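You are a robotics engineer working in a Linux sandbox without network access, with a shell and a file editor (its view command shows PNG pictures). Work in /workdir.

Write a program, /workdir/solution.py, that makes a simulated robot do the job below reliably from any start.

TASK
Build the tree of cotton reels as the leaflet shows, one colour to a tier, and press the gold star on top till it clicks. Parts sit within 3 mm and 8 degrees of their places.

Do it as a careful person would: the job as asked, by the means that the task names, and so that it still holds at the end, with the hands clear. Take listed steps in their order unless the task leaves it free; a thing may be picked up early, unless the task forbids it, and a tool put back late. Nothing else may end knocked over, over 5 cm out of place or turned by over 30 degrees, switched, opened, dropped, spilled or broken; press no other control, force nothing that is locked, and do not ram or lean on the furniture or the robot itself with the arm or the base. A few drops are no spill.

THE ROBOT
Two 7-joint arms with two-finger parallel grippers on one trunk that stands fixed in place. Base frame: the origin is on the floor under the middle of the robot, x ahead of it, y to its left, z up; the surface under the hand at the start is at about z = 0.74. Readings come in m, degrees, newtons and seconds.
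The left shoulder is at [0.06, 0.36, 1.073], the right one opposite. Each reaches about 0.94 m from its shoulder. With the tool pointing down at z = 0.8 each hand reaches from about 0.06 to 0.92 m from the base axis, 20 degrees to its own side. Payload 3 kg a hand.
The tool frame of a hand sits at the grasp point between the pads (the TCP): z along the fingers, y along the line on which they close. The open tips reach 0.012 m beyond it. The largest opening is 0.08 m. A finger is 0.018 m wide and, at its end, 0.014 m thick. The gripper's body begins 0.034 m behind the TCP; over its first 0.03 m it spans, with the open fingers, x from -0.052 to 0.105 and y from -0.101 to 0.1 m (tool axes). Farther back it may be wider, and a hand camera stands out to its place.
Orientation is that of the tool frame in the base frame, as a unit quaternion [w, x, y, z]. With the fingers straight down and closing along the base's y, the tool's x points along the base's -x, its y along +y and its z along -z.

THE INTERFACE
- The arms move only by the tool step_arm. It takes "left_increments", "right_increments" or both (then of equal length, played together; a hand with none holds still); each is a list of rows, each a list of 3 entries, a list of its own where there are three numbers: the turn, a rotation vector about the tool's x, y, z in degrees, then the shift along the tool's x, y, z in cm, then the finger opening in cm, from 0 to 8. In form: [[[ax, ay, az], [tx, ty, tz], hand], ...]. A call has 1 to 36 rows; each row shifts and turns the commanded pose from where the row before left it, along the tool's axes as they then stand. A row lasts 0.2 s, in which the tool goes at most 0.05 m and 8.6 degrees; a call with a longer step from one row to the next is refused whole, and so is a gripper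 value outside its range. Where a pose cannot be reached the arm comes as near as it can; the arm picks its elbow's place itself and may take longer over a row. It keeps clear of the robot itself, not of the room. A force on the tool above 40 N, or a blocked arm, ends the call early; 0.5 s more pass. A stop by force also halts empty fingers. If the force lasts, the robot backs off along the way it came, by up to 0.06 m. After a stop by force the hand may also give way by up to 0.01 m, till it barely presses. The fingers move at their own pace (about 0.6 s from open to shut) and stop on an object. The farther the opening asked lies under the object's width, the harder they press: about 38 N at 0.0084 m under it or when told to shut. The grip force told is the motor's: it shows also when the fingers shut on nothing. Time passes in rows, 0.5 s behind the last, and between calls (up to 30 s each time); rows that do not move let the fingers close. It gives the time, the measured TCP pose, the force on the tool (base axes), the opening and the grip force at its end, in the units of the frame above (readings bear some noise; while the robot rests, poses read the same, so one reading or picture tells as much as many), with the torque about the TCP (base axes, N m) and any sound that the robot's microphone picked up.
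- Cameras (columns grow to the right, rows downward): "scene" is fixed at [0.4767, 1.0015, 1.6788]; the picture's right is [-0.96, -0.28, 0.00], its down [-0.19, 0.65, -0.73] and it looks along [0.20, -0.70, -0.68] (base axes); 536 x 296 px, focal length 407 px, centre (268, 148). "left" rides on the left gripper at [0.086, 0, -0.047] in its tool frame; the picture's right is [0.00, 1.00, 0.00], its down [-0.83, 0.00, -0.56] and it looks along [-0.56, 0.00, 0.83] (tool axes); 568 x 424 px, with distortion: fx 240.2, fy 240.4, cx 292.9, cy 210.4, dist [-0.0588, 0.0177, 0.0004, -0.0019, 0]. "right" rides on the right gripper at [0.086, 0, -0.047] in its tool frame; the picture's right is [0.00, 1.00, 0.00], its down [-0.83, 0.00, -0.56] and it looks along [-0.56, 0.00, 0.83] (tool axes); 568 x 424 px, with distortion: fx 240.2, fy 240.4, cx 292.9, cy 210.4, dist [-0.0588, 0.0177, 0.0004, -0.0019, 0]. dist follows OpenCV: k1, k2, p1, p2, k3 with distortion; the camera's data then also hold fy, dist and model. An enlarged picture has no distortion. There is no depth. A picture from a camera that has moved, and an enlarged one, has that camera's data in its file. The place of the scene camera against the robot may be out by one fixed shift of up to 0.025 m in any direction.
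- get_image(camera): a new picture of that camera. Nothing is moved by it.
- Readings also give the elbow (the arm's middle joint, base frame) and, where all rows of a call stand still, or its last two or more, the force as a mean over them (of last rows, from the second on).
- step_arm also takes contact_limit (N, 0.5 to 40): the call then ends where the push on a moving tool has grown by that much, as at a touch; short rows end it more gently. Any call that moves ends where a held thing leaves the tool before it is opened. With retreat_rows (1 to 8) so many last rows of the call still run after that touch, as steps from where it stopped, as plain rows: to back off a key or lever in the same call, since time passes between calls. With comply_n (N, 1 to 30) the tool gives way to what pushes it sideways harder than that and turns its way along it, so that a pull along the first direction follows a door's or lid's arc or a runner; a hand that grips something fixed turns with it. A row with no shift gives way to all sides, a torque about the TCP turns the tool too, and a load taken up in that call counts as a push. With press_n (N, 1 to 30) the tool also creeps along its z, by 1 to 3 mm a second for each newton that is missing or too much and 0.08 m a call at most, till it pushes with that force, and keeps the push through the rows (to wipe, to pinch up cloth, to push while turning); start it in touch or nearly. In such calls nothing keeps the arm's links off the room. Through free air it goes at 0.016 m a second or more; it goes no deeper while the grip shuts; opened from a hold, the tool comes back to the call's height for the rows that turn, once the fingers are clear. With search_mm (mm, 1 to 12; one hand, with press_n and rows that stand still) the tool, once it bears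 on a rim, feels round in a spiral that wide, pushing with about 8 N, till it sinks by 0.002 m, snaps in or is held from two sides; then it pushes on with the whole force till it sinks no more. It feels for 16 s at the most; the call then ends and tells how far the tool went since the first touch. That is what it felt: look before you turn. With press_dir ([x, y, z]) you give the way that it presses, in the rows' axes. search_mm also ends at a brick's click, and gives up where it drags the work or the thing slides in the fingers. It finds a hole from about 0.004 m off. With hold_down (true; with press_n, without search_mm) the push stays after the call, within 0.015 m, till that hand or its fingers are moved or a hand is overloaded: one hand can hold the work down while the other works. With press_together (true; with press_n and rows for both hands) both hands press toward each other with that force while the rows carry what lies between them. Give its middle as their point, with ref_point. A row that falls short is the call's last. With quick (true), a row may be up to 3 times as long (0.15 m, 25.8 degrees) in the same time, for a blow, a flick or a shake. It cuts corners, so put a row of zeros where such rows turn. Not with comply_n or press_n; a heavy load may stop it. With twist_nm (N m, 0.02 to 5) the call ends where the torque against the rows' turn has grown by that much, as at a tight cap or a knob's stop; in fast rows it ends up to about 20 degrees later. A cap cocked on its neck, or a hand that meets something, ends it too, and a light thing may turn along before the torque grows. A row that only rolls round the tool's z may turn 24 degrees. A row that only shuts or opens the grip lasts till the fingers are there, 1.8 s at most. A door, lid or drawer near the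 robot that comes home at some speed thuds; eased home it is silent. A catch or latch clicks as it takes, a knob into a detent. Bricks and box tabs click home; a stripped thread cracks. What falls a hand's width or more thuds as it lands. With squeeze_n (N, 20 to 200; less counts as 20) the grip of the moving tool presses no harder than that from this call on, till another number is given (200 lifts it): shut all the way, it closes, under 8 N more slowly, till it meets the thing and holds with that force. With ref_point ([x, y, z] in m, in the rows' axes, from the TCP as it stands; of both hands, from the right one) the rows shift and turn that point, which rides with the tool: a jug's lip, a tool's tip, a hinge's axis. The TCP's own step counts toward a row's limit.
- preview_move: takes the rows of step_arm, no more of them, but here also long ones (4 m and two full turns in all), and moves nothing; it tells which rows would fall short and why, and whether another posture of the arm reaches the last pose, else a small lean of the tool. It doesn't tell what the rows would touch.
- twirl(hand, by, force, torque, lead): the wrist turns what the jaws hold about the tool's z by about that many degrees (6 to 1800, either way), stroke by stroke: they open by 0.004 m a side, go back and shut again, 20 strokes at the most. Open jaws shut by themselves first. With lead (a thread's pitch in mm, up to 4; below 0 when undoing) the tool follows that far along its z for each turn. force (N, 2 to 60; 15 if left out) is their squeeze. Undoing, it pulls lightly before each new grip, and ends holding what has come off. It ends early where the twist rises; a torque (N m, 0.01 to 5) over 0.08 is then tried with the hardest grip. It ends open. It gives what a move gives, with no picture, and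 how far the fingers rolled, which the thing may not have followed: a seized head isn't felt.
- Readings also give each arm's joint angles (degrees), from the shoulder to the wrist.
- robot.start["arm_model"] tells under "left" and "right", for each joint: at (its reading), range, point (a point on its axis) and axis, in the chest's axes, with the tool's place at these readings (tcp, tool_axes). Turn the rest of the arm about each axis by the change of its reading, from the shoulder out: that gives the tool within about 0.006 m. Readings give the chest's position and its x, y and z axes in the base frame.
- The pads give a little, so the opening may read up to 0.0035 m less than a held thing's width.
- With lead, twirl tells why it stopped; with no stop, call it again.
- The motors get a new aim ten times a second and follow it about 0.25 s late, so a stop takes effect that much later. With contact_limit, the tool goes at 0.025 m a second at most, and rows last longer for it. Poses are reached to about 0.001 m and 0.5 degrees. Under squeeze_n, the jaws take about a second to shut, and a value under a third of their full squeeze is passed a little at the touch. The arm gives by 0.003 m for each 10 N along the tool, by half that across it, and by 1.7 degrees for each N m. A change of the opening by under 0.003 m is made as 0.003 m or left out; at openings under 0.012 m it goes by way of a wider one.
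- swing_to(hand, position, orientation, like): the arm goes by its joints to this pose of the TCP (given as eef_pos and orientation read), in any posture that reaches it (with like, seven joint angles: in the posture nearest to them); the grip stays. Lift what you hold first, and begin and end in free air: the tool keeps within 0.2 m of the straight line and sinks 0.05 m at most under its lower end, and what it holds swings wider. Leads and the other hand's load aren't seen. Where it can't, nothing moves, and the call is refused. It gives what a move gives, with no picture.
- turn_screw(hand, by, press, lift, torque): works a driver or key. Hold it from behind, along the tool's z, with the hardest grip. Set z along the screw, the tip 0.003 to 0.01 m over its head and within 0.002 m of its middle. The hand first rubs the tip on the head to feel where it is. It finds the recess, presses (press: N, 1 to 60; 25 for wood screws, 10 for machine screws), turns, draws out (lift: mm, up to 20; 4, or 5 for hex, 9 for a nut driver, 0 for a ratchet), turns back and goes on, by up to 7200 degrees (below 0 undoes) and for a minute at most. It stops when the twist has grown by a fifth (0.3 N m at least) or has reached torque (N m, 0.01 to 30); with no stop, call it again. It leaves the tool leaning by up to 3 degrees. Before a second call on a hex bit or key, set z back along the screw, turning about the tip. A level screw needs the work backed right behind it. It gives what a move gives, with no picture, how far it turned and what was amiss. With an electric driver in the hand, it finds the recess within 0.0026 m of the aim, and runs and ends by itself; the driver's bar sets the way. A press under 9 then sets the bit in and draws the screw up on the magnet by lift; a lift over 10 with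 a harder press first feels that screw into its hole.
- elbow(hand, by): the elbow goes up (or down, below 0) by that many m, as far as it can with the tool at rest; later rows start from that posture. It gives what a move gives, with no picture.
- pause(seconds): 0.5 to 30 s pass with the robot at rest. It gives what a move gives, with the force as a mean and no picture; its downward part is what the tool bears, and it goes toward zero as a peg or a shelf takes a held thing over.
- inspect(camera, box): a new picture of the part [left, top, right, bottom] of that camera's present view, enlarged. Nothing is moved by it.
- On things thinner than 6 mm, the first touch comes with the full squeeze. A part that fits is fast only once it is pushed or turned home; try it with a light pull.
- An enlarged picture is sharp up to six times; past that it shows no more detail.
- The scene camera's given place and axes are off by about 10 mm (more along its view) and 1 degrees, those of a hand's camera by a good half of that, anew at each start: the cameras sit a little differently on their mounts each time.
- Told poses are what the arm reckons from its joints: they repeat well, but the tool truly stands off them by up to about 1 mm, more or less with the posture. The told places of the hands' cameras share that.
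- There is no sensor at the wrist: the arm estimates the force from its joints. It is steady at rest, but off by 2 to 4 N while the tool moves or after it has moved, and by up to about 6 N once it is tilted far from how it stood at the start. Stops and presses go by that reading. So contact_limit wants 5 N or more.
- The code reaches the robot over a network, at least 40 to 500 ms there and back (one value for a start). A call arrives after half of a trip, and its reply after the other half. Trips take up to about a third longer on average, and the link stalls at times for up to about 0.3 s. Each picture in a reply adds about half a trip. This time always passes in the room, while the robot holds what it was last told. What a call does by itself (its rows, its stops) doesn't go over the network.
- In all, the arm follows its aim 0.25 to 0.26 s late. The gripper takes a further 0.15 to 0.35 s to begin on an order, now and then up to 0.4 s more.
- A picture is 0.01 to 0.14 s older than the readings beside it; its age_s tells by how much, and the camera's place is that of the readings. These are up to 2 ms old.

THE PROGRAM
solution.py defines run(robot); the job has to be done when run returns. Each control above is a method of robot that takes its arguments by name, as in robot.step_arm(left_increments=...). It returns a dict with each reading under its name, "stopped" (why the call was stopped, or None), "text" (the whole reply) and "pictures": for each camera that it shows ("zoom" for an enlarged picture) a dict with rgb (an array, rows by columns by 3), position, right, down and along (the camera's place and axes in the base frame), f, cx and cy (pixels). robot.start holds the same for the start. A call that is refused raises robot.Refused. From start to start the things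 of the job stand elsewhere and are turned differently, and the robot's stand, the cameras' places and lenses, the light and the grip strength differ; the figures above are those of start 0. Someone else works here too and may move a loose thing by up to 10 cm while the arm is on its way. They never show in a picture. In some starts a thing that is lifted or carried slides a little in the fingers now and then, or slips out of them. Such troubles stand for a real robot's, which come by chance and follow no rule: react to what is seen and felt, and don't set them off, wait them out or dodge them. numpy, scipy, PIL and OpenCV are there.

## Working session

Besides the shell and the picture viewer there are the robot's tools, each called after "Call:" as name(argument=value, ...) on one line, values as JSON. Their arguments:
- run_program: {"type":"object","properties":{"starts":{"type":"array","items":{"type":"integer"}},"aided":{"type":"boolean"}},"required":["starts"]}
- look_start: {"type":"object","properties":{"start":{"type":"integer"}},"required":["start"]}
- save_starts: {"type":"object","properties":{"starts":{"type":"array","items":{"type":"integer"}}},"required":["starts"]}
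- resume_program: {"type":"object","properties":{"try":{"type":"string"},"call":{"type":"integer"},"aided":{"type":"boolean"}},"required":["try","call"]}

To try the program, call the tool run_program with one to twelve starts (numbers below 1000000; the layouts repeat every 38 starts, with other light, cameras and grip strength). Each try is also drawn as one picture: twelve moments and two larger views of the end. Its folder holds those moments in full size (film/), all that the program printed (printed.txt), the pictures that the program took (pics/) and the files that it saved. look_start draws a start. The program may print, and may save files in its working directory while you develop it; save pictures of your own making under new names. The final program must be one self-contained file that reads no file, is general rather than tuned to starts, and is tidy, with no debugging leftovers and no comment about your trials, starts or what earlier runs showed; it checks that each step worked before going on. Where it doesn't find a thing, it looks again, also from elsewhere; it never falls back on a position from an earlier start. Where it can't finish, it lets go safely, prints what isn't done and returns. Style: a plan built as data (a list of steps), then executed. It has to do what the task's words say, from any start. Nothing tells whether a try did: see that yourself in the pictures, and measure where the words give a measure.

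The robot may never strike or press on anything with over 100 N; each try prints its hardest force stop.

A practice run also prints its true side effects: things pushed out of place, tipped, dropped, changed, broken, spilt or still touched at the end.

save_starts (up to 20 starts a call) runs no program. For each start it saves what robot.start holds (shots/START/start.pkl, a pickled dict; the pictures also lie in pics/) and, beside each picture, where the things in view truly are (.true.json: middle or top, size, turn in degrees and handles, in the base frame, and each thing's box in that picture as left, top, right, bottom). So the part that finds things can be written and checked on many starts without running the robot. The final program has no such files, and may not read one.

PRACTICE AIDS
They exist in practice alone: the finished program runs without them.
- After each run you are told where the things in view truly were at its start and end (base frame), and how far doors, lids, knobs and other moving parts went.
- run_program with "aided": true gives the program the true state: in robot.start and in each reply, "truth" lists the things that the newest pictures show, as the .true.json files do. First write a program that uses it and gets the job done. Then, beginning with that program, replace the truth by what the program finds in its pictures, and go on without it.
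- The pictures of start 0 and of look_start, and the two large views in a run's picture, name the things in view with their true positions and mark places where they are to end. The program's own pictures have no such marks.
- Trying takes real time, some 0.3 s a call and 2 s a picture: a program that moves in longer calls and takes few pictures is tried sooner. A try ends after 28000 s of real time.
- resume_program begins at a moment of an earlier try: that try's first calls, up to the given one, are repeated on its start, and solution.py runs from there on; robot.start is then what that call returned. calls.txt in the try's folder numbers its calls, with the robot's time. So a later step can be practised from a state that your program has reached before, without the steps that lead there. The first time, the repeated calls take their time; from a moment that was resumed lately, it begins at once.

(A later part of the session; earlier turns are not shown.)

```bash
cd /workdir && cat src/40_search.py src/50_hand.py
```

```text
# ---------------------------------------------------------------------------------------------
# Finding parts whose place is not known
# ---------------------------------------------------------------------------------------------

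STANDING = np.array([0.004, 0.004, 0.0007, 0.3, 0.3, 8.0])   # freedom of a part on a level face
ROUGHLY = np.array([0.01, 0.01, 0.01, 1.5, 1.5, 8.0])        # the same, before the camera is calibrated
TUMBLED = np.array([0.01, 0.01, 0.01, 12.0, 12.0, 12.0])     # of a part that has fallen
GOOD_FIT = 0.4


def sure_fit(shape):
    """The score from which a fit shows that a part is there, where none was expected."""
    return 0.65 if shape.period else 0.5


@cache
def postures(shape, fallen):
    """The ways in which a part may stand, or lie, with its middle over a point of the ground."""
    count = 4 if shape is STAR else max(1, round(np.radians(shape.period) * shape.radius / 0.005))
    spins = [turn("z", shape.period * (i / count - 0.5)) for i in range(count)]
    leans = [np.eye(3)] + [turn("z", way) @ turn("y", lean) @ turn("z", -way)
                           for lean in shape.leans * fallen for way in range(0, 360, 60 if shape.pegs else 15)]
    return [resting(shape, lean @ spin) for lean in leans for spin in spins]


def resting(shape, axes):
    """The pose of a part with these axes that touches the ground and has its middle over the origin."""
    middle = axes @ (shape.height / 2 * UP)
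    return Pose(-np.array([*middle[:2], np.min(shape.corners @ axes[2])]), axes)


@cache
def marks(shape, posture):
    """For each of its colours, points just inside and just outside the edges that show from above."""
    above = Camera(Pose(2 * UP, turn("x", 180)), 3000, (200, 200), (400, 400))
    edges = model_edges(above, Part(shape, posture), [], most=48)
    points = posture.apply(edges.points)
    outward = 0.0016 * np.insert(edges.normals, 2, 0.0, axis=1) @ above.pose.R.T
    return {colour: ((points - outward)[edges.colours == colour], (points + outward)[edges.colours == colour])
            for colour in np.unique(edges.colours)}


def likely_parts(view, shapes, centre, radius, heights=(0.0,), fallen=False):
    """Slides each shape's marks over level planes at these heights over centre. The best match comes first."""
    cell, layer = 0.0015, 0.003
    half, rim = round(radius / cell), round((max(shape.radius for shape in shapes) + 0.03) / cell)
    steps = np.arange(-half - rim, half + rim + 1) * cell
    grid = centre + np.stack(np.meshgrid(steps, steps, [0.0], indexing="ij"), axis=-1)[:, :, 0]

    @cache
    def plan_view(colour, level_number):
        return sample(view.shares[colour], view.project(grid + level_number * layer * UP))

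    def mean_share(colour, points):
        total = np.zeros((2 * half + 1, 2 * half + 1), np.float32)
        for i, j, k in np.round(points / [cell, cell, layer]).astype(int):
            total += plan_view(colour, k)[rim + i:rim + i + 2 * half + 1, rim + j:rim + j + 2 * half + 1]
        return total / len(points)

    found = []
    for shape, height in product(shapes, heights):
        poses, rise = postures(shape, fallen), height * UP
        contrasts = np.array([np.min([mean_share(colour, inside + rise) - mean_share(colour, outside + rise)
                                      for colour, (inside, outside) in marks(shape, pose).items()], axis=0)
                              for pose in poses])
        best = contrasts.max(axis=0)
        for i, j in np.argwhere((best > (0.12 if fallen else 0.24)) & (best == ndimage.maximum_filter(best, 13))):
            pose = poses[contrasts[:, i, j].argmax()].shifted(grid[rim + i, rim + j] + rise)
            found.append((best[i, j], Part(shape, pose, fallen)))
    return [part for _, part in sorted(found, key=lambda pair: -pair[0])]


def fit_on_ground(view, part, others):
    """Fits a part that stands or lies on something."""
    return fit(view, part, others, TUMBLED if part.fallen else STANDING, pivot=Pose(part.middle))


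def has_gone(view, part, others):
    """Whether the view shows the part's place clearly, and no such part in it."""
    if not view.shows(part.corners, 4).all():
        return False
    alone, among = (np.sum(draw(view, parts, *view.box(part.corners)).owner == 0) for parts in ([part], [part, *others]))
    return among > 0.6 * alone and fit_on_ground(view, part, others).score < GOOD_FIT


def fit_guess(view, part, others):
    """Fits a guessed part. The star's outline tells little of its turn, so that is tried all round."""
    spun = (replace(part, pose=part.pose @ upright(0, 0, 0, by)) for by in range(0, 180 if part.shape is STAR else 1, 20))
    return max((fit_on_ground(view, each, others) for each in spun), key=lambda each: each.score)


def find_standing(view, shapes, centre, radius, known):
    """The parts of these shapes, other than the known ones, that stand on the table round centre."""
    found = []
    for guess in likely_parts(view, shapes, centre, radius):
        if not any(guess.meets(other) for other in found + known):
            seen = fit_guess(view, guess, found + known)
            if seen.score > sure_fit(guess.shape):
                found.append(Part(guess.shape, seen.pose))
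    return found


def find_fallen(view, shape, centre, radius, heights, known):
    """A part of that shape, other than the known ones, in any posture and at any of these heights; or None."""
    twins = [other.middle for other in known if other.shape is shape]
    guesses = (guess for guess in likely_parts(view, [shape], centre, radius, heights, fallen=True)
               if all(apart(view.project(guess.middle), view.project(twin)) > 0.02 * view.scale(twin) for twin in twins))
    fits = [fit_guess(view, guess, known) for guess in islice(guesses, 8 if shape.period else 24)]
    for seen in sorted(fits, key=lambda each: -each.score):
        part = Part(shape, seen.pose, fallen=True)
        if seen.score > sure_fit(shape) and not any(part.meets(other) for other in known):
            return part
    return None


def find_base_roughly(view, centre, radius, hiding):
    """The base as a camera shows it whose true place is not known yet; or None."""
    for guess in likely_parts(view, [BASE], centre, radius, np.linspace(-0.03, 0.03, 7))[:4]:
        seen = fit(view, guess, hiding, ROUGHLY)
        if seen.score > 0.55:
            return seen.pose
    return None


def solve_mount(sightings, base_pose, height_freedom):
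    """Where a camera truly sits on its hand, and where the base is, from its beads in several views.

    Also gives by how far the beads' edges then miss.
    """
    freedom = np.array([0.008, 0.008, 0.012, 0.8, 0.8, 0.8, 0.02, 0.02, height_freedom, 5.0])

    def unpack(x):
        x = x * freedom
        return x[:6], base_pose.nudged([*x[6:9], 0, 0, x[9]])

    def misses(x):
        mount, pose = unpack(x)
        return np.concatenate([edge_gaps(view, pose, each.edges, each.seen, view.told.nudged(mount))
                               [each.edges.colours == RED] / view.scale(pose.p) for view, each in sightings])

    best = least_squares(lambda x: np.r_[misses(x) / 0.001, x], np.zeros(10), loss="soft_l1").x
    return *unpack(best), float(np.sqrt(np.mean(misses(best) ** 2)))


# ---------------------------------------------------------------------------------------------
# The hands
# ---------------------------------------------------------------------------------------------

DOWN = np.diag([-1.0, 1.0, -1.0])
UPPER_ARM, FOREARM, FOREARM_CRANK = 0.327, 0.393, 12.0
WRIST_BEHIND, WRIST_ASIDE, WRIST_REACH = 0.207, 0.088, 0.712
UNDER_WRIST = np.vstack([circle(radius, -0.055) for radius in (0.015, 0.035, 0.055, 0.075)])
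ROLL_RANGE, LEAST_BEND = (-200.0, 95.0), 3.0
ROW_SHIFT, ROW_TURN = 0.04, 7.5
WIDEST = 0.08


@dataclass(frozen=True, eq=False)
class Stance:
    """A pose of a hand whose fingers close on a level line.

    At yaw 0 the camera is on the robot's side. Tilt swings the fingertips away from the camera's side.
    """
    p: np.ndarray
    yaw: float
    tilt: float

    @property
    def pose(self):
        return Pose(self.p, hand_axes(self.yaw, self.tilt))

    def shifted(self, shift):
        return replace(self, p=self.p + shift)

    def at_least(self, z):
        return self.shifted(max(0.0, z - self.p[2]) * UP)

    def is_like(self, other):
        return apart(self.p, other.p) < 0.02 and abs(self.yaw - other.yaw) < 20 and abs(self.tilt - other.tilt) < 10

    def steps_to(self, other, shift=ROW_SHIFT):
        """The stances on the straight way to the other, a row apart."""
        count = int(np.ceil(max(1, np.linalg.norm(other.p - self.p) / shift,
                                np.hypot(other.yaw - self.yaw, other.tilt - self.tilt) / ROW_TURN)))
        return [Stance(self.p + share * (other.p - self.p), self.yaw + share * (other.yaw - self.yaw),
                       self.tilt + share * (other.tilt - self.tilt)) for share in np.arange(1, count + 1) / count]


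@cache
def hand_axes(yaw, tilt):
    return turn("z", yaw) @ turn("y", -tilt) @ DOWN


def box_points(x, y, z, spacing=0.006):
    """Points all over the faces of a box."""
    axes = [np.linspace(*side, int(abs(side[1] - side[0]) / spacing) + 2) for side in (x, y, z)]
    points = np.stack(np.meshgrid(*axes, indexing="ij"), axis=-1)
    outer = np.ones(points.shape[:3], bool)
    outer[1:-1, 1:-1, 1:-1] = False
    return points[outer]


@cache
def hand_points(opening):
    """The hand's outside in the tool frame: fingers, palm, wrist and camera."""
    gap = opening / 2
    finger = np.vstack([box_points((-0.009, 0.009), (gap, gap + 0.014), (0.002, 0.012), 0.004),
                        box_points((-0.009, 0.009), (gap, gap + 0.018), (-0.009, 0.002)),
                        box_points((-0.010, 0.010), (gap + 0.004, gap + 0.026), (-0.034, -0.012))])
    return np.vstack([finger, finger * [1, -1, 1],
                      box_points((-0.022, 0.022), (-0.104, 0.104), (-0.045, -0.034)),
                      box_points((-0.032, 0.032), (-0.104, 0.104), (-0.110, -0.045), 0.009),
                      box_points((-0.045, 0.045), (-0.045, 0.045), (-0.200, -0.110), 0.012),
                      box_points((-0.052, -0.030), (-0.030, 0.030), (-0.085, -0.045)),
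                      box_points((0.030, 0.080), (-0.020, 0.020), (-0.090, -0.058)),
                      box_points((0.080, 0.108), (-0.020, 0.020), (-0.090, -0.047))])


@cache
def finger_shape(opening):
    """What the fingers may hide from the hand's camera."""
    outline = np.array([(-0.001, 0.014), (0.016, 0.014), (0.032, -0.022), (0.032, -0.06), (-0.001, -0.06)])
    return Shape("fingers", tuple(Prism(UNKNOWN, (outline + [opening / 2, 0]) * [side, 1], 0.012) for side in (1, -1)))


class Hand:
    def __init__(self, robot, name):
        self.robot, self.name = robot, name
        self.side = 1 if name == "left" else -1
        self.reading = robot.start
        self.shoulder = np.array(robot.start["chest position"]) + [0.06, 0.36 * self.side, 0.0]
        self.rest = Stance(self.shoulder + [0.36, 0.13 * self.side, -0.02], 0.0, 0.0)
        told, *self.lens = told_camera(robot.start["pictures"][name])
        self.eye = self.pose.inverse() @ told
        self.mount, self.table_tint = np.zeros(6), None
        self.cast = np.median(View(robot.start["pictures"][name]).tint, axis=(0, 1))
        self.opening = min(self.width, WIDEST)
        self.held = None   # the part in the fingers, with its pose in the tool frame
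        self.heard = ""
        self.failed = []   # stances that have gone wrong
        self.resync()

    @property
    def pose(self):
        w, x, y, z = self.reading[f"{self.name}_orientation"]
        return Pose(np.array(self.reading[f"{self.name}_eef_pos"]), Rotation.from_quat([x, y, z, w]).as_matrix())

    @property
    def width(self):
        return self.reading[f"{self.name}_gripper_width"]

    def in_the_way(self, pose=None):
        """The fingers and what they hold, as parts, with the hand where it is or at that pose."""
        own = [Part(finger_shape(round(self.width, 3)), upright(0, 0, 0))] + [self.held] * bool(self.held)
        return [replace(part, pose=(pose or self.pose) @ part.pose) for part in own]

    def body(self, stance, opening):
        """Points on the hand and under its wrist, in that stance."""
        return np.vstack([stance.pose.apply(hand_points(round(opening, 3))), self.wrist_middle(stance) + UNDER_WRIST])

    def outline(self, stance):
        """Points on the hand as it is and on what it holds, in that stance."""
        if not self.held:
            return self.body(stance, self.opening)
        load = np.vstack([self.held.corners, self.held.pose.p])
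        return np.vstack([self.body(stance, self.width), stance.pose.apply(load)])

    def resync(self):
        """Takes the measured pose for the commanded one, which the rows are counted from."""
        self.commanded = self.pose
        yaw, pitch, _ = Rotation.from_matrix(self.pose.R @ DOWN).as_euler("ZYX", degrees=True)
        about = self.heading(self.pose.p) + self.side * self.reading[f"{self.name}_joint angles"][6]
        self.aim = Stance(self.pose.p, about + wrap(yaw - about), -pitch)

    # What the arm can reach

    def heading(self, point):
        return bearing(point - self.shoulder)

    def wrist_middle(self, stance):
        axes = stance.pose.R
        flange = stance.p - WRIST_BEHIND * axes[:, 2]
        across = axes[:, :2] @ ((flange - self.shoulder) @ axes[:, :2])
        return flange - WRIST_ASIDE * across / np.linalg.norm(across)

    def wrist(self, stance):
        """How far the wrist would be from the shoulder, and about how far it would be rolled and bent."""
        axes, to_wrist = stance.pose.R, self.wrist_middle(stance) - self.shoulder
        stretch = np.linalg.norm(to_wrist)
        at_wrist = np.arccos(min(1.0, (stretch ** 2 + FOREARM ** 2 - UPPER_ARM ** 2) / (2 * stretch * FOREARM)))
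        slope = np.arcsin(-to_wrist[2] / stretch) + at_wrist + np.radians(FOREARM_CRANK)
        outward = level(bearing(to_wrist))
        forearm = np.cos(slope) * outward - np.sin(slope) * UP
        about = stance.yaw - self.heading(stance.p)
        roll = self.side * (about + wrap(bearing(-forearm @ axes) - about))
        inward, aside = -axes[:, 2] @ (np.sin(slope) * outward + np.cos(slope) * UP), np.cross(outward, UP) @ axes[:, 2]
        return stretch, roll, np.degrees(inward + abs(aside) / 2)

    def reaches(self, stance):
        stretch, roll, bend = self.wrist(stance)
        return stretch <= WRIST_REACH and ROLL_RANGE[0] <= roll <= ROLL_RANGE[1] and bend >= LEAST_BEND

    def drawn_in(self, stance):
        """The stance, moved toward the shoulder as far as the arm's length asks."""
        for _ in range(4):
            stance = stance.shifted(-max(0.0, self.wrist(stance)[0] - WRIST_REACH) * level(self.heading(stance.p)))
        return stance

    # Moving

    def follow(self, stances, **options):
        """Plays a row for each stance. Gives the reason if the robot stopped them early."""
        for first in range(0, len(stances), 36):
            rows = []
            for self.aim in stances[first:first + 36]:
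                step, self.commanded = self.commanded.inverse() @ self.aim.pose, self.aim.pose
                rows.append([Rotation.from_matrix(step.R).as_rotvec(degrees=True).tolist(),
                             (100 * step.p).tolist(), 100 * self.opening])
            try:
                self.reading = self.robot.step_arm(**{f"{self.name}_increments": rows}, **options)
            except self.robot.Refused as refusal:
                self.resync()
                return f"refused ({refusal})"
            text, stopped = self.reading["text"], self.reading["stopped"]
            self.heard += "".join(line for line in text.splitlines() if line.startswith("heard"))
            if self.held and self.width < self.held.shape.grip_width / 3:
                name, self.held = self.held.shape.name, None
                self.resync()
                raise Trouble(f"the {name} has slipped out of the fingers")
            if "out of reach" in text:
                self.failed.append(stances[-1])
            if stopped or "out of reach" in text:
                self.resync()
                return stopped or "out of reach"
        return None

    def move(self, *waypoints, shift=ROW_SHIFT, **options):
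        """Goes straight from each waypoint to the next, through free air."""
        stances = []
        for start, end in zip((self.aim, *waypoints), waypoints):
            stances += start.steps_to(end, shift)
        stopped = self.follow(stances, **options)
        if stopped:
            raise Trouble(f"the {self.name} hand's move ended early: {stopped}")
        if np.linalg.norm(self.pose.p - self.aim.p) > 0.003:
            self.follow([self.aim] * 3)
            if np.linalg.norm(self.pose.p - self.aim.p) > 0.003:
                self.resync()

    def unwind(self):
        """Brings the arm back to a posture like the one it began in. The elbow wanders during work."""
        x, y, z, w = Rotation.from_matrix(self.aim.pose.R).as_quat()
        with suppress(self.robot.Refused):
            self.reading = self.robot.swing_to(hand=self.name, position=self.aim.p.tolist(), orientation=[w, x, y, z],
                                               like=list(self.robot.start[f"{self.name}_joint angles"]))
            self.commanded = self.aim.pose

    def trim(self, stance, within):
        """Works off the last millimetre by which the hand, or what it holds, is beside its place."""
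        point = self.held.pose.p if self.held else np.zeros(3)
        for _ in range(4):
            miss = (stance.pose.apply(point) - self.pose.apply(point)) * [1, 1, 0]
            if np.linalg.norm(miss) < within:
                return
            self.move(self.aim.shifted(miss))

    def lower(self, by, force, shift=0.005):
        """Goes down until that far or until it meets that force. Tells whether it met it."""
        start = self.aim
        stopped = self.follow(start.steps_to(start.shifted(-by * UP), shift), contact_limit=force)
        if stopped and "on the row's line" in stopped:
            self.aim = start.shifted((self.pose.p[2] - start.p[2]) * UP)
            self.commanded = self.aim.pose
        elif stopped:
            raise Trouble(f"the {self.name} hand's way down ended early: {stopped}")
        return bool(stopped)

    def feel_for_hole(self):
        self.follow([self.aim] * 6, press_n=8, search_mm=4, press_dir=(self.aim.pose.R.T @ -UP).tolist())

    def ease(self):
        """Takes the push off what the hand bears on."""
        self.follow(self.aim.steps_to(self.aim.at_least(self.pose.p[2])))

    def set_opening(self, opening):
        self.opening = min(opening, WIDEST)
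        self.follow([self.aim] * 2)

    # Looking

    def camera(self, pose=None):
        return Camera((pose or self.pose) @ self.eye, *self.lens)

    def look(self, points):
        """An enlarged picture round the points, taken with the arm at rest."""
        for _ in range(4):
            before, self.reading = self.pose, self.robot.pause(seconds=0.5)
            if np.linalg.norm(self.pose.p - before.p) < 0.0008:
                break
        low, high = self.camera().box(points, margin=14)
        if np.any(high - low < 20):
            raise Trouble(f"the {self.name} camera does not face what it should look at")
        reply = self.robot.inspect(camera=self.name, box=[*low.tolist(), *high.tolist()])
        return View(reply["pictures"]["zoom"], self.mount, self.cast)

    def viewpoint(self, target, distance, swing=0.0, tilt=-20.0):
        """A stance from which the camera faces the target, tilted further where the arm is too short."""
        yaw = self.heading(target) + swing
        for tilt in np.arange(tilt, 21.0, 5.0):
            axes = hand_axes(yaw, tilt)
            stance = Stance(target - axes @ self.eye.apply(distance * UP), yaw, tilt)
            if self.reaches(stance):
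                break
        return self.drawn_in(stance)
```

```bash
cd /workdir && cat src/60_planning.py
```

```text
# ---------------------------------------------------------------------------------------------
# Choosing grasps
# ---------------------------------------------------------------------------------------------

MAP_LOW, MAP_SIZE, MAP_CELL = np.array([0.0, -0.9]), np.array([650, 900]), 0.002
EVERYWHERE = np.ones(MAP_SIZE, bool)
MARGINS = (0.002, 0.004, 0.008, 0.012)
ROOM_COSTS = (np.inf, 4.0, 1.5, 0.4, 0.0)   # by the number of margins that are kept
CLUTTER_HEIGHT = 0.045
TILTS = (0, 8, 15, 22, 28, -10, -20, -28, -35, -42, -48)
GRIP_GAPS, RELEASE_GAP = (0.018, 0.010), 0.010


def map_cells(points):
    cells = np.clip(np.round((points[..., :2] - MAP_LOW) / MAP_CELL).astype(int), 0, MAP_SIZE - 1)
    return cells[..., 0], cells[..., 1]


def map_points(z):
    return np.insert(np.moveaxis(np.indices(MAP_SIZE), 0, -1) * MAP_CELL + MAP_LOW, 2, z, axis=-1)


def fill_hull(image, points, value):
    hull = cv2.convexHull(np.round(16 * (np.asarray(points)[:, 1::-1] - MAP_LOW[::-1]) / MAP_CELL).astype(np.int32))
    return cv2.fillConvexPoly(image, hull, value, shift=4)


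def distance_to(cells):
    """How far each cell of the map is from the nearest of these."""
    return cv2.distanceTransform((~cells).astype(np.uint8), cv2.DIST_L2, 5) * MAP_CELL


def between(points):
    """The cells of the map that the points surround."""
    return fill_hull(np.zeros(MAP_SIZE, np.uint8), points, 1) > 0


def grown(image, by):
    width = 2 * round(by / MAP_CELL) + 1
    return cv2.dilate(image, cv2.getStructuringElement(cv2.MORPH_ELLIPSE, (width, width)))


class Ground:
    """How high the table is built up at each place, by the known parts and by whatever else is there."""

    def __init__(self, table, parts, bare=EVERYWHERE, allowed=EVERYWHERE, headroom=0.012):
        self.table, self.allowed, self.headroom = table, allowed, headroom
        heights = np.full(MAP_SIZE, table, np.float32)
        solids = [part.pose.apply(solid.corners) for part in parts for solid in part.shape.solids]
        for points in sorted(solids, key=lambda points: points[:, 2].max()):
            fill_hull(heights, points, points[:, 2].max())
        self.covered = heights > table + 0.001
        self.clutter = ~bare & (distance_to(self.covered) > 0.008)
        self.layers = [grown(heights, margin) + margin / 2 for margin in MARGINS]

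    def cost(self, points):
        """What speaks against bringing these points down from above: infinite if they would touch a part."""
        cells = map_cells(points)
        kept = sum(bool(np.all(points[:, 2] > layer[cells])) for layer in self.layers)
        in_clutter = np.sum(self.clutter[cells] & (points[:, 2] < self.table + CLUTTER_HEIGHT))
        return ROOM_COSTS[kept * self.allowed[cells].all()] + min(3.0, in_clutter / 20)

    def lift(self, points):
        """How far these points have to rise to pass over everything."""
        tops = np.maximum(self.layers[-1][map_cells(points)], self.table + SMALL_TIER.height)
        return float(np.max(tops + self.headroom - points[:, 2]))


def stance_cost(hand, stance, opening, ground):
    if not hand.reaches(stance):
        return np.inf
    stretch, roll, bend = hand.wrist(stance)
    awkward = max(0.0, stretch - 0.69) * 50 + max(0.0, roll - 60, -185 - roll) / 25 + max(0.0, 15 - bend) / 10
    failures = sum(stance.is_like(other) for other in hand.failed)
    return abs(stance.tilt) / 25 + abs(roll) / 150 + awkward + 2 * failures + ground.cost(hand.body(stance, opening))


def hand_yaws(hand, point, first=0.0, spacing=15.0):
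    """The yaws, a spacing apart from the first, through which the wrist can roll at that point."""
    ends = hand.heading(point) + hand.side * np.array(ROLL_RANGE)
    return first + spacing * np.arange(np.ceil((ends.min() - first) / spacing), (ends.max() - first) / spacing)


def pinches(part):
    """Where a part can be taken: a cost, the point, its width there, and the hand's yaw if that matters."""
    shape, pose = part.shape, part.pose
    along = bearing(pose.R[:, 2]) if pose.lean > 8 else None
    if shape is STAR:
        if abs(pose.R[2, 1]) < 0.3:
            yield 0.0, pose.apply(shape.grip_heights[0] * UP), shape.grip_width, bearing(pose.R[:, 1]) - 90
        if pose.lean > 45:
            yield 0.0, pose.apply(FOOT_HEIGHT / 2 * UP), 2 * FOOT_RADIUS, along
    elif shape.pegs or along is None:
        for rank, height in enumerate(shape.grip_heights):
            yield 0.7 * rank, pose.apply(height * UP), shape.grip_width, along
    else:
        for cost, rise in ((0.0, 0.003 * UP), (0.7, 0.007 * UP)):
            for share in (0.25, 0.5, 0.75):
                yield cost, pose.apply(share * shape.height * UP) + rise, shape.grip_width, along
            if abs(pose.lean - 90) < 15:
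                yield cost, part.middle + rise, shape.height, along + 90


Grasp = namedtuple("Grasp", "cost stance width opening")


def grasps(hand, part, ground):
    """The ways in which the hand could take the part, the easiest first."""
    own, found = Ground(ground.table, [part]), []
    for extra, point, width, yaw in pinches(part):
        yaws = hand_yaws(hand, point) if yaw is None else hand_yaws(hand, point, yaw, 180.0)
        for stance in (Stance(point, yaw, tilt) for yaw in yaws for tilt in TILTS):
            for rank, opening in enumerate(width + gap for gap in GRIP_GAPS):
                cost = extra + 1.5 * rank + stance_cost(hand, stance, opening, ground)
                if cost < np.inf and own.cost(hand.body(stance, opening)) < np.inf:
                    found.append(Grasp(cost, stance, width, opening))
                    break
    return sorted(found, key=lambda grasp: grasp.cost)


@dataclass(frozen=True, eq=False)
class Goal:
    """Where a part is to be put. With sway it may be let go leaning by that much, and turned any way."""
    pose: Pose
    sway: float = 0.0

    def fixes_turn(self, shape):
        return bool(shape.period) and not self.sway


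def standing_stances(hand, held, goal):
    """The (cost, stance) pairs that stand the held part on the goal."""
    axis = DOWN @ held.pose.R[:, 2]
    erect = round(float(np.degrees(np.arctan2(axis[0], axis[2]))), 2)
    if abs(axis[1]) > np.sin(np.radians(8 + goal.sway / 2)):
        return
    for lean in {0.0, goal.sway / 2, goal.sway}:
        tilt = erect - np.copysign(lean, erect)
        spot = goal.pose.p + held.shape.radius * np.sin(np.radians(lean)) * UP
        turned = goal.pose.yaw - bearing(hand_axes(0.0, tilt) @ held.pose.R[:, 0])
        if lean <= abs(erect) and -52 < tilt < (33 if goal.sway else 30):
            for yaw in hand_yaws(hand, spot, *(turned, held.shape.period) * goal.fixes_turn(held.shape)):
                yield lean / 15, Stance(spot - hand_axes(yaw, tilt) @ held.pose.p, yaw, tilt)


def lying_stances(hand, held, goal):
    """The (cost, stance) pairs that lay the held reel on the goal, with either end first."""
    axis, middle = DOWN @ held.pose.R[:, 2], Part(held.shape, goal.pose).middle
    tilt = 0.0 if abs(axis[1]) > 0.7 else round(float(wrap(np.degrees(np.arctan2(axis[0], axis[2])) - 90, 180)), 2)
    turned = bearing(goal.pose.R[:, 2]) - bearing(hand_axes(0.0, tilt) @ held.pose.R[:, 2])
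    for yaw in hand_yaws(hand, middle, turned, 180.0):
        yield 0.0, Stance(middle - hand_axes(yaw, tilt) @ held.middle, yaw, tilt)


def placings(hand, held, width, goal, ground):
    """The (cost, stance) pairs in which the hand could put what it holds on the goal."""
    stances = lying_stances if goal.pose.lean > 45 else standing_stances
    costs = ((cost + stance_cost(hand, stance, width + RELEASE_GAP, ground), stance) for cost, stance in stances(hand, held, goal))
    return [pair for pair in costs if pair[0] < np.inf]


def best_placing(options, yaw, sparing):
    """The best of the placings for a hand that comes with that yaw. If sparing, it turns as little as may be."""
    per_degree = 1 / 8 if sparing else 1 / 200
    return min(((cost + per_degree * abs(stance.yaw - yaw), stance) for cost, stance in options),
               key=lambda pair: pair[0], default=(np.inf, None))


Carry = namedtuple("Carry", "cost hand part grasp goal")
NO_CARRY = Carry(np.inf, None, None, None, None)


def cheapest(carries):
    return min(carries, key=lambda carry: carry.cost, default=NO_CARRY)


def best_carry(hand, part, options, goal, ground):
    """The best of the hand's grasp options for bringing the part to the goal."""
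    best, known, fixed = NO_CARRY, {}, goal.fixes_turn(part.shape)
    for grasp in options:
        if grasp.cost >= best.cost:
            break
        held = part.held_at(grasp.stance.pose)
        key = tuple(np.round(np.r_[1000 * held.pose.p, 100 * held.pose.R[:, 2], fixed * grasp.stance.yaw]))
        if key not in known:
            known[key] = placings(hand, held, grasp.width, goal, ground)
        cost = grasp.cost + best_placing(known[key], grasp.stance.yaw, fixed)[0]
        if cost < best.cost:
            best = Carry(cost, hand, part, grasp, goal)
    return best


class Planner:
    """Finds carries for one part among the things that stand round it."""

    def __init__(self, scene, part):
        self.scene, self.part, self.ground = scene, part, scene.ground(without=part)
        self.options = self.grasps(part)

    def grasps(self, part):
        return {hand: grasps(hand, part, self.ground) for hand in self.scene.hands}

    def carry(self, goal, part=None):
        """The best carry to the goal: of the part where it is, or as it would be at another place."""
        options = self.grasps(part) if part else self.options
        return cheapest(best_carry(hand, part or self.part, options[hand], goal, self.ground) for hand in options)

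    def spots(self, near, count):
        """Goals on the bare table, other than where the part stands."""
        part = self.part
        spots = (spot for spot in self.scene.free_spots(part.shape, near, self.ground)
                 if part.fallen or apart(spot.p, part.middle) > 0.03)
        return [Goal(spot, part.shape.sway * part.fallen) for spot in islice(spots, count)]

    def relay(self, goal):
        """A carry to a free spot, from which the part can be taken on to the goal."""
        shoulders = np.mean([hand.shoulder for hand in self.scene.hands], axis=0)
        best = NO_CARRY
        for spot in self.spots(np.average([goal.pose.p, self.part.middle, shoulders], 0, [2, 2, 1]), 16):
            first = self.carry(spot)
            if first.cost < best.cost:
                onward = self.carry(goal, Part(self.part.shape, spot.pose))
                best = cheapest([best, first._replace(cost=max(first.cost, onward.cost + 1.0))])
            if best.cost < 3.0:
                break
        return best

    def turn_round(self):
        """A carry that lays a fallen reel on a free spot, pointing so that it can be stood up there."""
        shape, best = self.part.shape, NO_CARRY
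        for spot, way in product(self.spots(self.part.middle, 8), range(0, 180, 45)):
            laid = Part(shape, resting(shape, turn("z", way) @ turn("y", 90)).shifted(spot.pose.p))
            first = self.carry(Goal(laid.pose))
            if first.cost < best.cost:
                best = cheapest([best, first._replace(cost=first.cost + self.carry(spot, laid).cost)])
        return best

    def toward(self, goal):
        """The easiest carry that gets the part to the goal, or nearer to getting there."""
        best = self.carry(goal)
        if best.cost > 3.5:
            best = cheapest([best, self.relay(goal)])
        if best.cost > 8 and self.part.fallen and not self.part.shape.period:
            best = cheapest([best, self.turn_round()])
        return best
```

```bash
cd /workdir && cat src/70_scene.py
```

```text
# ---------------------------------------------------------------------------------------------
# Keeping track of the table
# ---------------------------------------------------------------------------------------------

SWEEP = (0.28, 0.08, -0.08, -0.28)   # sideways places at which the table is looked over
SWEEP_AHEAD, SWEEP_DISTANCE, SWEEP_RADIUS = 0.74, 0.30, 0.30
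LEEWAY = 0.115                       # how far a hand may stick out beyond the places of the parts
HELD_FAST = np.array([0.0003, 0.0003, 0.0003, 0.3, 0.3, 0.5])
HELD_LOOSELY = np.array([0.004, 0.0007, 0.004, 1.0, 8.0, 3.0])
SLIDES = ((0, 0), (0.005, 0), (0.01, 0), *product((0, 0.006), (-12, 12, -25, 25)))   # how far down, and how tipped
SIGHTS = ((0, 0), (0.04, 0), (0, 0.05), (0, -0.05), (0.08, 0), (0, 0.1), (0, -0.1), (0.12, 0), (0.05, 0.13), (0.05, -0.13))

Look = namedtuple("Look", "view hiding hand centre radius")


class Scene:
    """What is known of the table and the parts, and how the hands get about over them and look."""

    def __init__(self, robot):
        self.hands = [Hand(robot, name) for name in ("left", "right")]
        self.active = self.hands[1]
        self.table = 0.74
        self.bare = np.zeros(MAP_SIZE, bool)
        self.tree = []    # the base and all that has been seated, from the bottom up
        self.loose = []
        self.stood = []   # places where parts have been seen on the table: all between them is table

    def ground(self, without=None):
        allowed = distance_to(between(self.stood + [hand.shoulder for hand in self.hands])) < LEEWAY
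        return Ground(self.table, self.others(without), self.bare, allowed, 0.05 if self.missing() else 0.012)

    def others(self, part=None):
        return [other for other in self.tree + self.loose if other is not part]

    def disc(self, shape):
        return next(part for part in self.tree if part.shape is shape)

    def about(self, shape):
        return [part for part in self.loose if part.shape is shape]

    def due(self, shape):
        """How many parts of that shape should be lying about."""
        placed = self.tree + [hand.held for hand in self.hands if hand.held]
        return KIT[shape] - sum(part.shape is shape for part in placed)

    def missing(self):
        return [shape for shape in KIT if len(self.about(shape)) < self.due(shape)]

    def free_spots(self, shape, near, ground):
        """Places on the bare table with room for a part of that shape, the roomy ones near that point first."""
        inland = distance_to(~between(self.stood)) > max(0.0, shape.radius - REEL_RADIUS)
        room = (inland * distance_to(ground.covered | ground.clutter) - shape.radius)[::5, ::5]
        points = map_points(self.table)[::5, ::5]
        rank = np.linalg.norm((points - near)[..., :2], axis=-1) - 3 * np.minimum(room, 0.04)
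        spots = []
        for point in points[room > 0.012][np.argsort(rank[room > 0.012])]:
            if all(apart(point, spot) > 0.04 for spot in spots):
                spots.append(point)
                yield upright(*point, self.tree[0].pose.yaw)

    # Getting about

    def nearer_hand(self, point):
        holders = [hand for hand in self.hands if hand.held]
        return min(holders or self.hands, key=lambda hand: apart(hand.shoulder, point) - 0.1 * (hand is self.active))

    def above(self, hand, stance):
        """The stance, raised until the hand and its load are clear of everything."""
        return stance.shifted(max(0.0, self.ground().lift(hand.outline(stance))) * UP)

    def travel(self, hand, goal):
        """Rises as far as needed, crosses over and comes down to the goal. The other hand makes way."""
        if hand is not self.active:
            self.park()
            self.active = hand
        ground, way = self.ground(), [hand.aim, hand.aim, *hand.aim.steps_to(goal), goal]
        height = max(stance.p[2] + ground.lift(hand.outline(stance)) for stance in map(hand.drawn_in, way))
        hand.move(*(hand.drawn_in(stance.at_least(height)) for stance in way), goal)

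    def park(self):
        self.travel(self.active, self.active.rest)
        self.active.unwind()

    def look(self, centre, radius, distance=0.24, swing=0.0, tilt=-20.0, hand=None):
        """Brings a hand's camera to face the centre and takes a picture of what lies round it."""
        hand = hand or self.nearer_hand(centre)
        self.travel(hand, hand.drawn_in(self.above(hand, hand.viewpoint(centre, distance, swing, tilt))))
        return Look(hand.look(centre + circle(radius + 0.03)), hand.in_the_way(), hand, centre, radius)

    def sweep(self, swing=0.0):
        """Looks that together cover the table in front of the robot."""
        for y in SWEEP:
            hand, centre = self.hands[y < 0], np.array([SWEEP_AHEAD, y, self.table])
            yield self.look(centre, SWEEP_RADIUS, SWEEP_DISTANCE, swing - hand.heading(centre), hand=hand)

    # The base, and the cameras' true places

    def find_base(self):
        for look in chain(self.sweep(), self.sweep(40.0)):
            pose = find_base_roughly(look.view, look.centre, look.radius, look.hiding)
            if pose:
                self.tree = [Part(BASE, upright(*pose.p[:2], self.table, wrap(pose.yaw, BASE.period)))]
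                return
        raise Trouble("the base is nowhere to be seen")

    def calibrate(self, hand):
        """Learns the camera's true place and colour cast, and the table's height, from views of the base."""
        base, first, sightings = self.tree[0], hand is self.hands[0], []
        for swing, tilt in ((0, -20), (45, -5), (0, 15), (-45, -5)):
            look = self.look(base.pose.apply(BASE.deck * UP), 0.1, 0.25, swing, tilt, hand)
            pose = find_base_roughly(look.view, base.pose.p, 0.07, look.hiding)
            if pose:
                pose = pose @ upright(0, 0, 0, BASE.period * round((base.pose.yaw - pose.yaw) / BASE.period))
                sightings.append((look.view, fit(look.view, Part(BASE, pose), look.hiding, ROUGHLY)))
        if len(sightings) < 3 or any(seen.score < GOOD_FIT for _, seen in sightings):
            raise Trouble(f"the {hand.name} camera has lost sight of the base")
        mount, pose, miss = solve_mount(sightings, base.pose, 0.02 if first else 0.0005)
        if miss > 0.0007:
            raise Trouble(f"the {hand.name} camera's views of the base do not agree")
        view, seen = sightings[0]
        wood = sample(view.tint, view.project(seen.pose.apply(circle(0.05, BASE.deck, 90)))[None])
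        hand.mount, hand.cast = mount, hand.cast + np.median(wood[0], axis=0) - WOOD_TINT
        self.table = pose.p[2] if first else (self.table + pose.p[2]) / 2
        base.pose = upright(*pose.p[:2], self.table, pose.yaw)

    # The tree

    def follow_disc(self, view, hiding, disc):
        """Fits a disc of the tree in the view and moves the tree along. Tells whether it fitted."""
        seen = fit_on_ground(view, disc, self.others(disc) + hiding)
        if seen.score > GOOD_FIT:
            self.move_disc(disc, seen.pose)
        return seen.score > GOOD_FIT

    def move_disc(self, disc, pose):
        """The whole tree shifts with a disc, but only what rides on it turns with it."""
        before, after = disc.pose, upright(*pose.p[:2], disc.pose.p[2], pose.yaw)
        for number, part in enumerate(self.tree):
            rides = number >= self.tree.index(disc)
            part.pose = after @ before.inverse() @ part.pose if rides else part.pose.shifted(after.p - before.p)

    def locate_tree(self):
        """Looks down on the tree for the place and turn of each disc. Gives the look that showed them."""
        discs = [part for part in self.tree if part.shape.pegs]
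        top = discs[-1]
        for swing, distance, radius in ((0, 0.24, 0.1), (0, 0.30, 0.22), (45, 0.30, 0.22), (-45, 0.36, 0.22)):
            look = self.look(top.pose.p, radius, distance, swing)
            if not self.follow_disc(look.view, look.hiding, top):
                for found in likely_parts(look.view, [top.shape], top.pose.p, 0.15)[:1]:
                    turned = wrap(found.pose.yaw - top.pose.yaw, top.shape.period)
                    self.move_disc(discs[0], upright(*found.pose.p, discs[0].pose.yaw + turned))
            elif all([self.follow_disc(look.view, look.hiding, disc) for disc in discs]):
                return look
        raise Trouble("the tree cannot be made out")

    # Loose parts

    def take_stock(self, look):
        """Notes the loose parts and the bare table that a look shows."""
        view, hiding = look.view, self.tree + look.hiding
        shapes = [shape for shape in KIT if self.due(shape)]
        if not shapes:
            return
        found = find_standing(view, shapes, look.centre, look.radius, hiding + [part for part in self.loose if part.fallen])
        self.stood += [part.middle for part in found]
        earlier = [part for part in self.loose if not any(part.meets(other) for other in found)]
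        for part in [part for part in earlier if apart(part.middle, look.centre) < look.radius]:
            if has_gone(view, part, hiding + found + [other for other in earlier if other is not part]):
                earlier.remove(part)
        self.loose = found + sorted(earlier, key=lambda part: -apart(part.middle, look.centre))
        self.loose = [part for shape in shapes for part in self.about(shape)[:self.due(shape)]]
        self.note_bare(look)

    def note_bare(self, look):
        """Marks where the look shows the colour that the table has round the base."""
        view, hand, points = look.view, look.hand, map_points(self.table)
        drawn = draw(view, self.others() + look.hiding, np.zeros(2, int), view.size)
        pixels = view.project(points)
        shown = sample(cv2.erode((drawn.owner < 0).astype(np.float32), np.ones((7, 7))), pixels) > 0.9
        tint = sample(cv2.GaussianBlur(view.tint, (0, 0), 1.5), pixels)
        ring = np.abs(np.linalg.norm(points - self.tree[0].pose.p, axis=-1) - BASE.radius - 0.03) < 0.015
        if hand.table_tint is None and np.sum(shown & ring) > 300:
            hand.table_tint = np.median(tint[shown & ring], axis=0)
        if hand.table_tint is not None:
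            self.bare[shown] = np.linalg.norm(tint[shown] - hand.table_tint, axis=-1) < 0.13

    def look_round(self, point, distance=0.24, swing=0.0):
        look = self.look(np.array([*point[:2], self.table]), 0.14, distance, swing)
        self.take_stock(look)
        return look

    def search(self, near):
        """Looks for missing parts, however they lie: round that point, on the tree, then all over the table."""

        def looks():
            for swing, point in product((0.0, 50.0), (near, self.tree[0].pose.p)):
                yield self.look_round(point, 0.30, swing)
            for look in chain(self.sweep(), self.sweep(40.0), self.sweep(-40.0)):
                self.take_stock(look)
                yield look

        heights = np.arange(0.0, self.tree[-1].pose.p[2] - self.table + POST_HEIGHT + 0.03, 0.02)
        for look in looks():
            for shape in self.missing():
                while shape in self.missing():
                    part = find_fallen(look.view, shape, look.centre, look.radius, heights, self.others() + look.hiding)
                    if not (part and self.confirm(part)):
                        break
            if not self.missing():
                return

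    def confirm(self, part):
        """Takes a fallen part for found if a closer look from another side shows it at the same place."""
        look = self.look(part.middle, part.shape.radius + 0.02, 0.22, -35.0)
        seen = fit_on_ground(look.view, part, self.others() + look.hiding)
        moved, part.pose = np.linalg.norm(Part(part.shape, seen.pose).middle - part.middle), seen.pose
        if seen.score < sure_fit(part.shape) or moved > 0.015:
            return False
        self.loose.append(part)
        self.stood.append(part.middle)
        return True

    def look_at(self, hand, part):
        """Fits a part in a picture that the hand takes from where it is."""
        view = hand.look(np.vstack([part.corners, part.middle + circle(part.shape.radius + 0.012)]))
        return fit_on_ground(view, part, self.others(part) + hand.in_the_way())

    # What a hand holds

    def check_grip(self, hand):
        """Looks whether the held part has slid in the fingers, and notes how it now sits."""
        fingers, part = hand.in_the_way()
        view = hand.look(np.vstack([part.corners, part.pose.apply(circle(part.shape.radius + 0.005, -0.008))]))
        others, pivot = self.others() + [fingers], upright(*hand.pose.p, hand.aim.yaw)
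        best = fit(view, part, others, HELD_FAST, 0.001, pivot)
        best = best._replace(score=best.score + 0.06)
        for drop, pitch in SLIDES:
            slid = replace(part, pose=pivot.nudged([0, 0, -drop, 0, pitch, 0]) @ pivot.inverse() @ part.pose)
            best = max(best, fit(view, slid, others, HELD_LOOSELY, 0.004, pivot), key=lambda each: each.score)
            if best.score > 0.7:
                break
        if best.score > GOOD_FIT:
            hand.held.pose = hand.pose.inverse() @ best.pose

    def sight(self, hand, place, disc):
        """A stance close above the place from which the camera sees the disc's beads past the hand's load."""
        beads = disc.pose.apply(np.array(disc.shape.beads))
        best, most = self.above(hand, place), -1
        for ahead, aside in SIGHTS:
            stance = self.above(hand, place.shifted(turn("z", place.yaw) @ [ahead, aside, 0]))
            camera, parts = hand.camera(stance.pose), [disc, *self.tree, *hand.in_the_way(stance.pose)]
            pixels = np.round(camera.project(beads[camera.shows(beads, 15)])).astype(int)
            count = sum(np.all(draw(camera, parts, pixel - 2, pixel + 3).owner == 0)
                        and draw(camera, parts, pixel, pixel + 1).colour[0, 0] == RED for pixel in pixels)
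            if hand.reaches(stance) and count > most:
                best, most = stance, count
            if most >= min(3, len(beads) - 1):
                break
        return best
```

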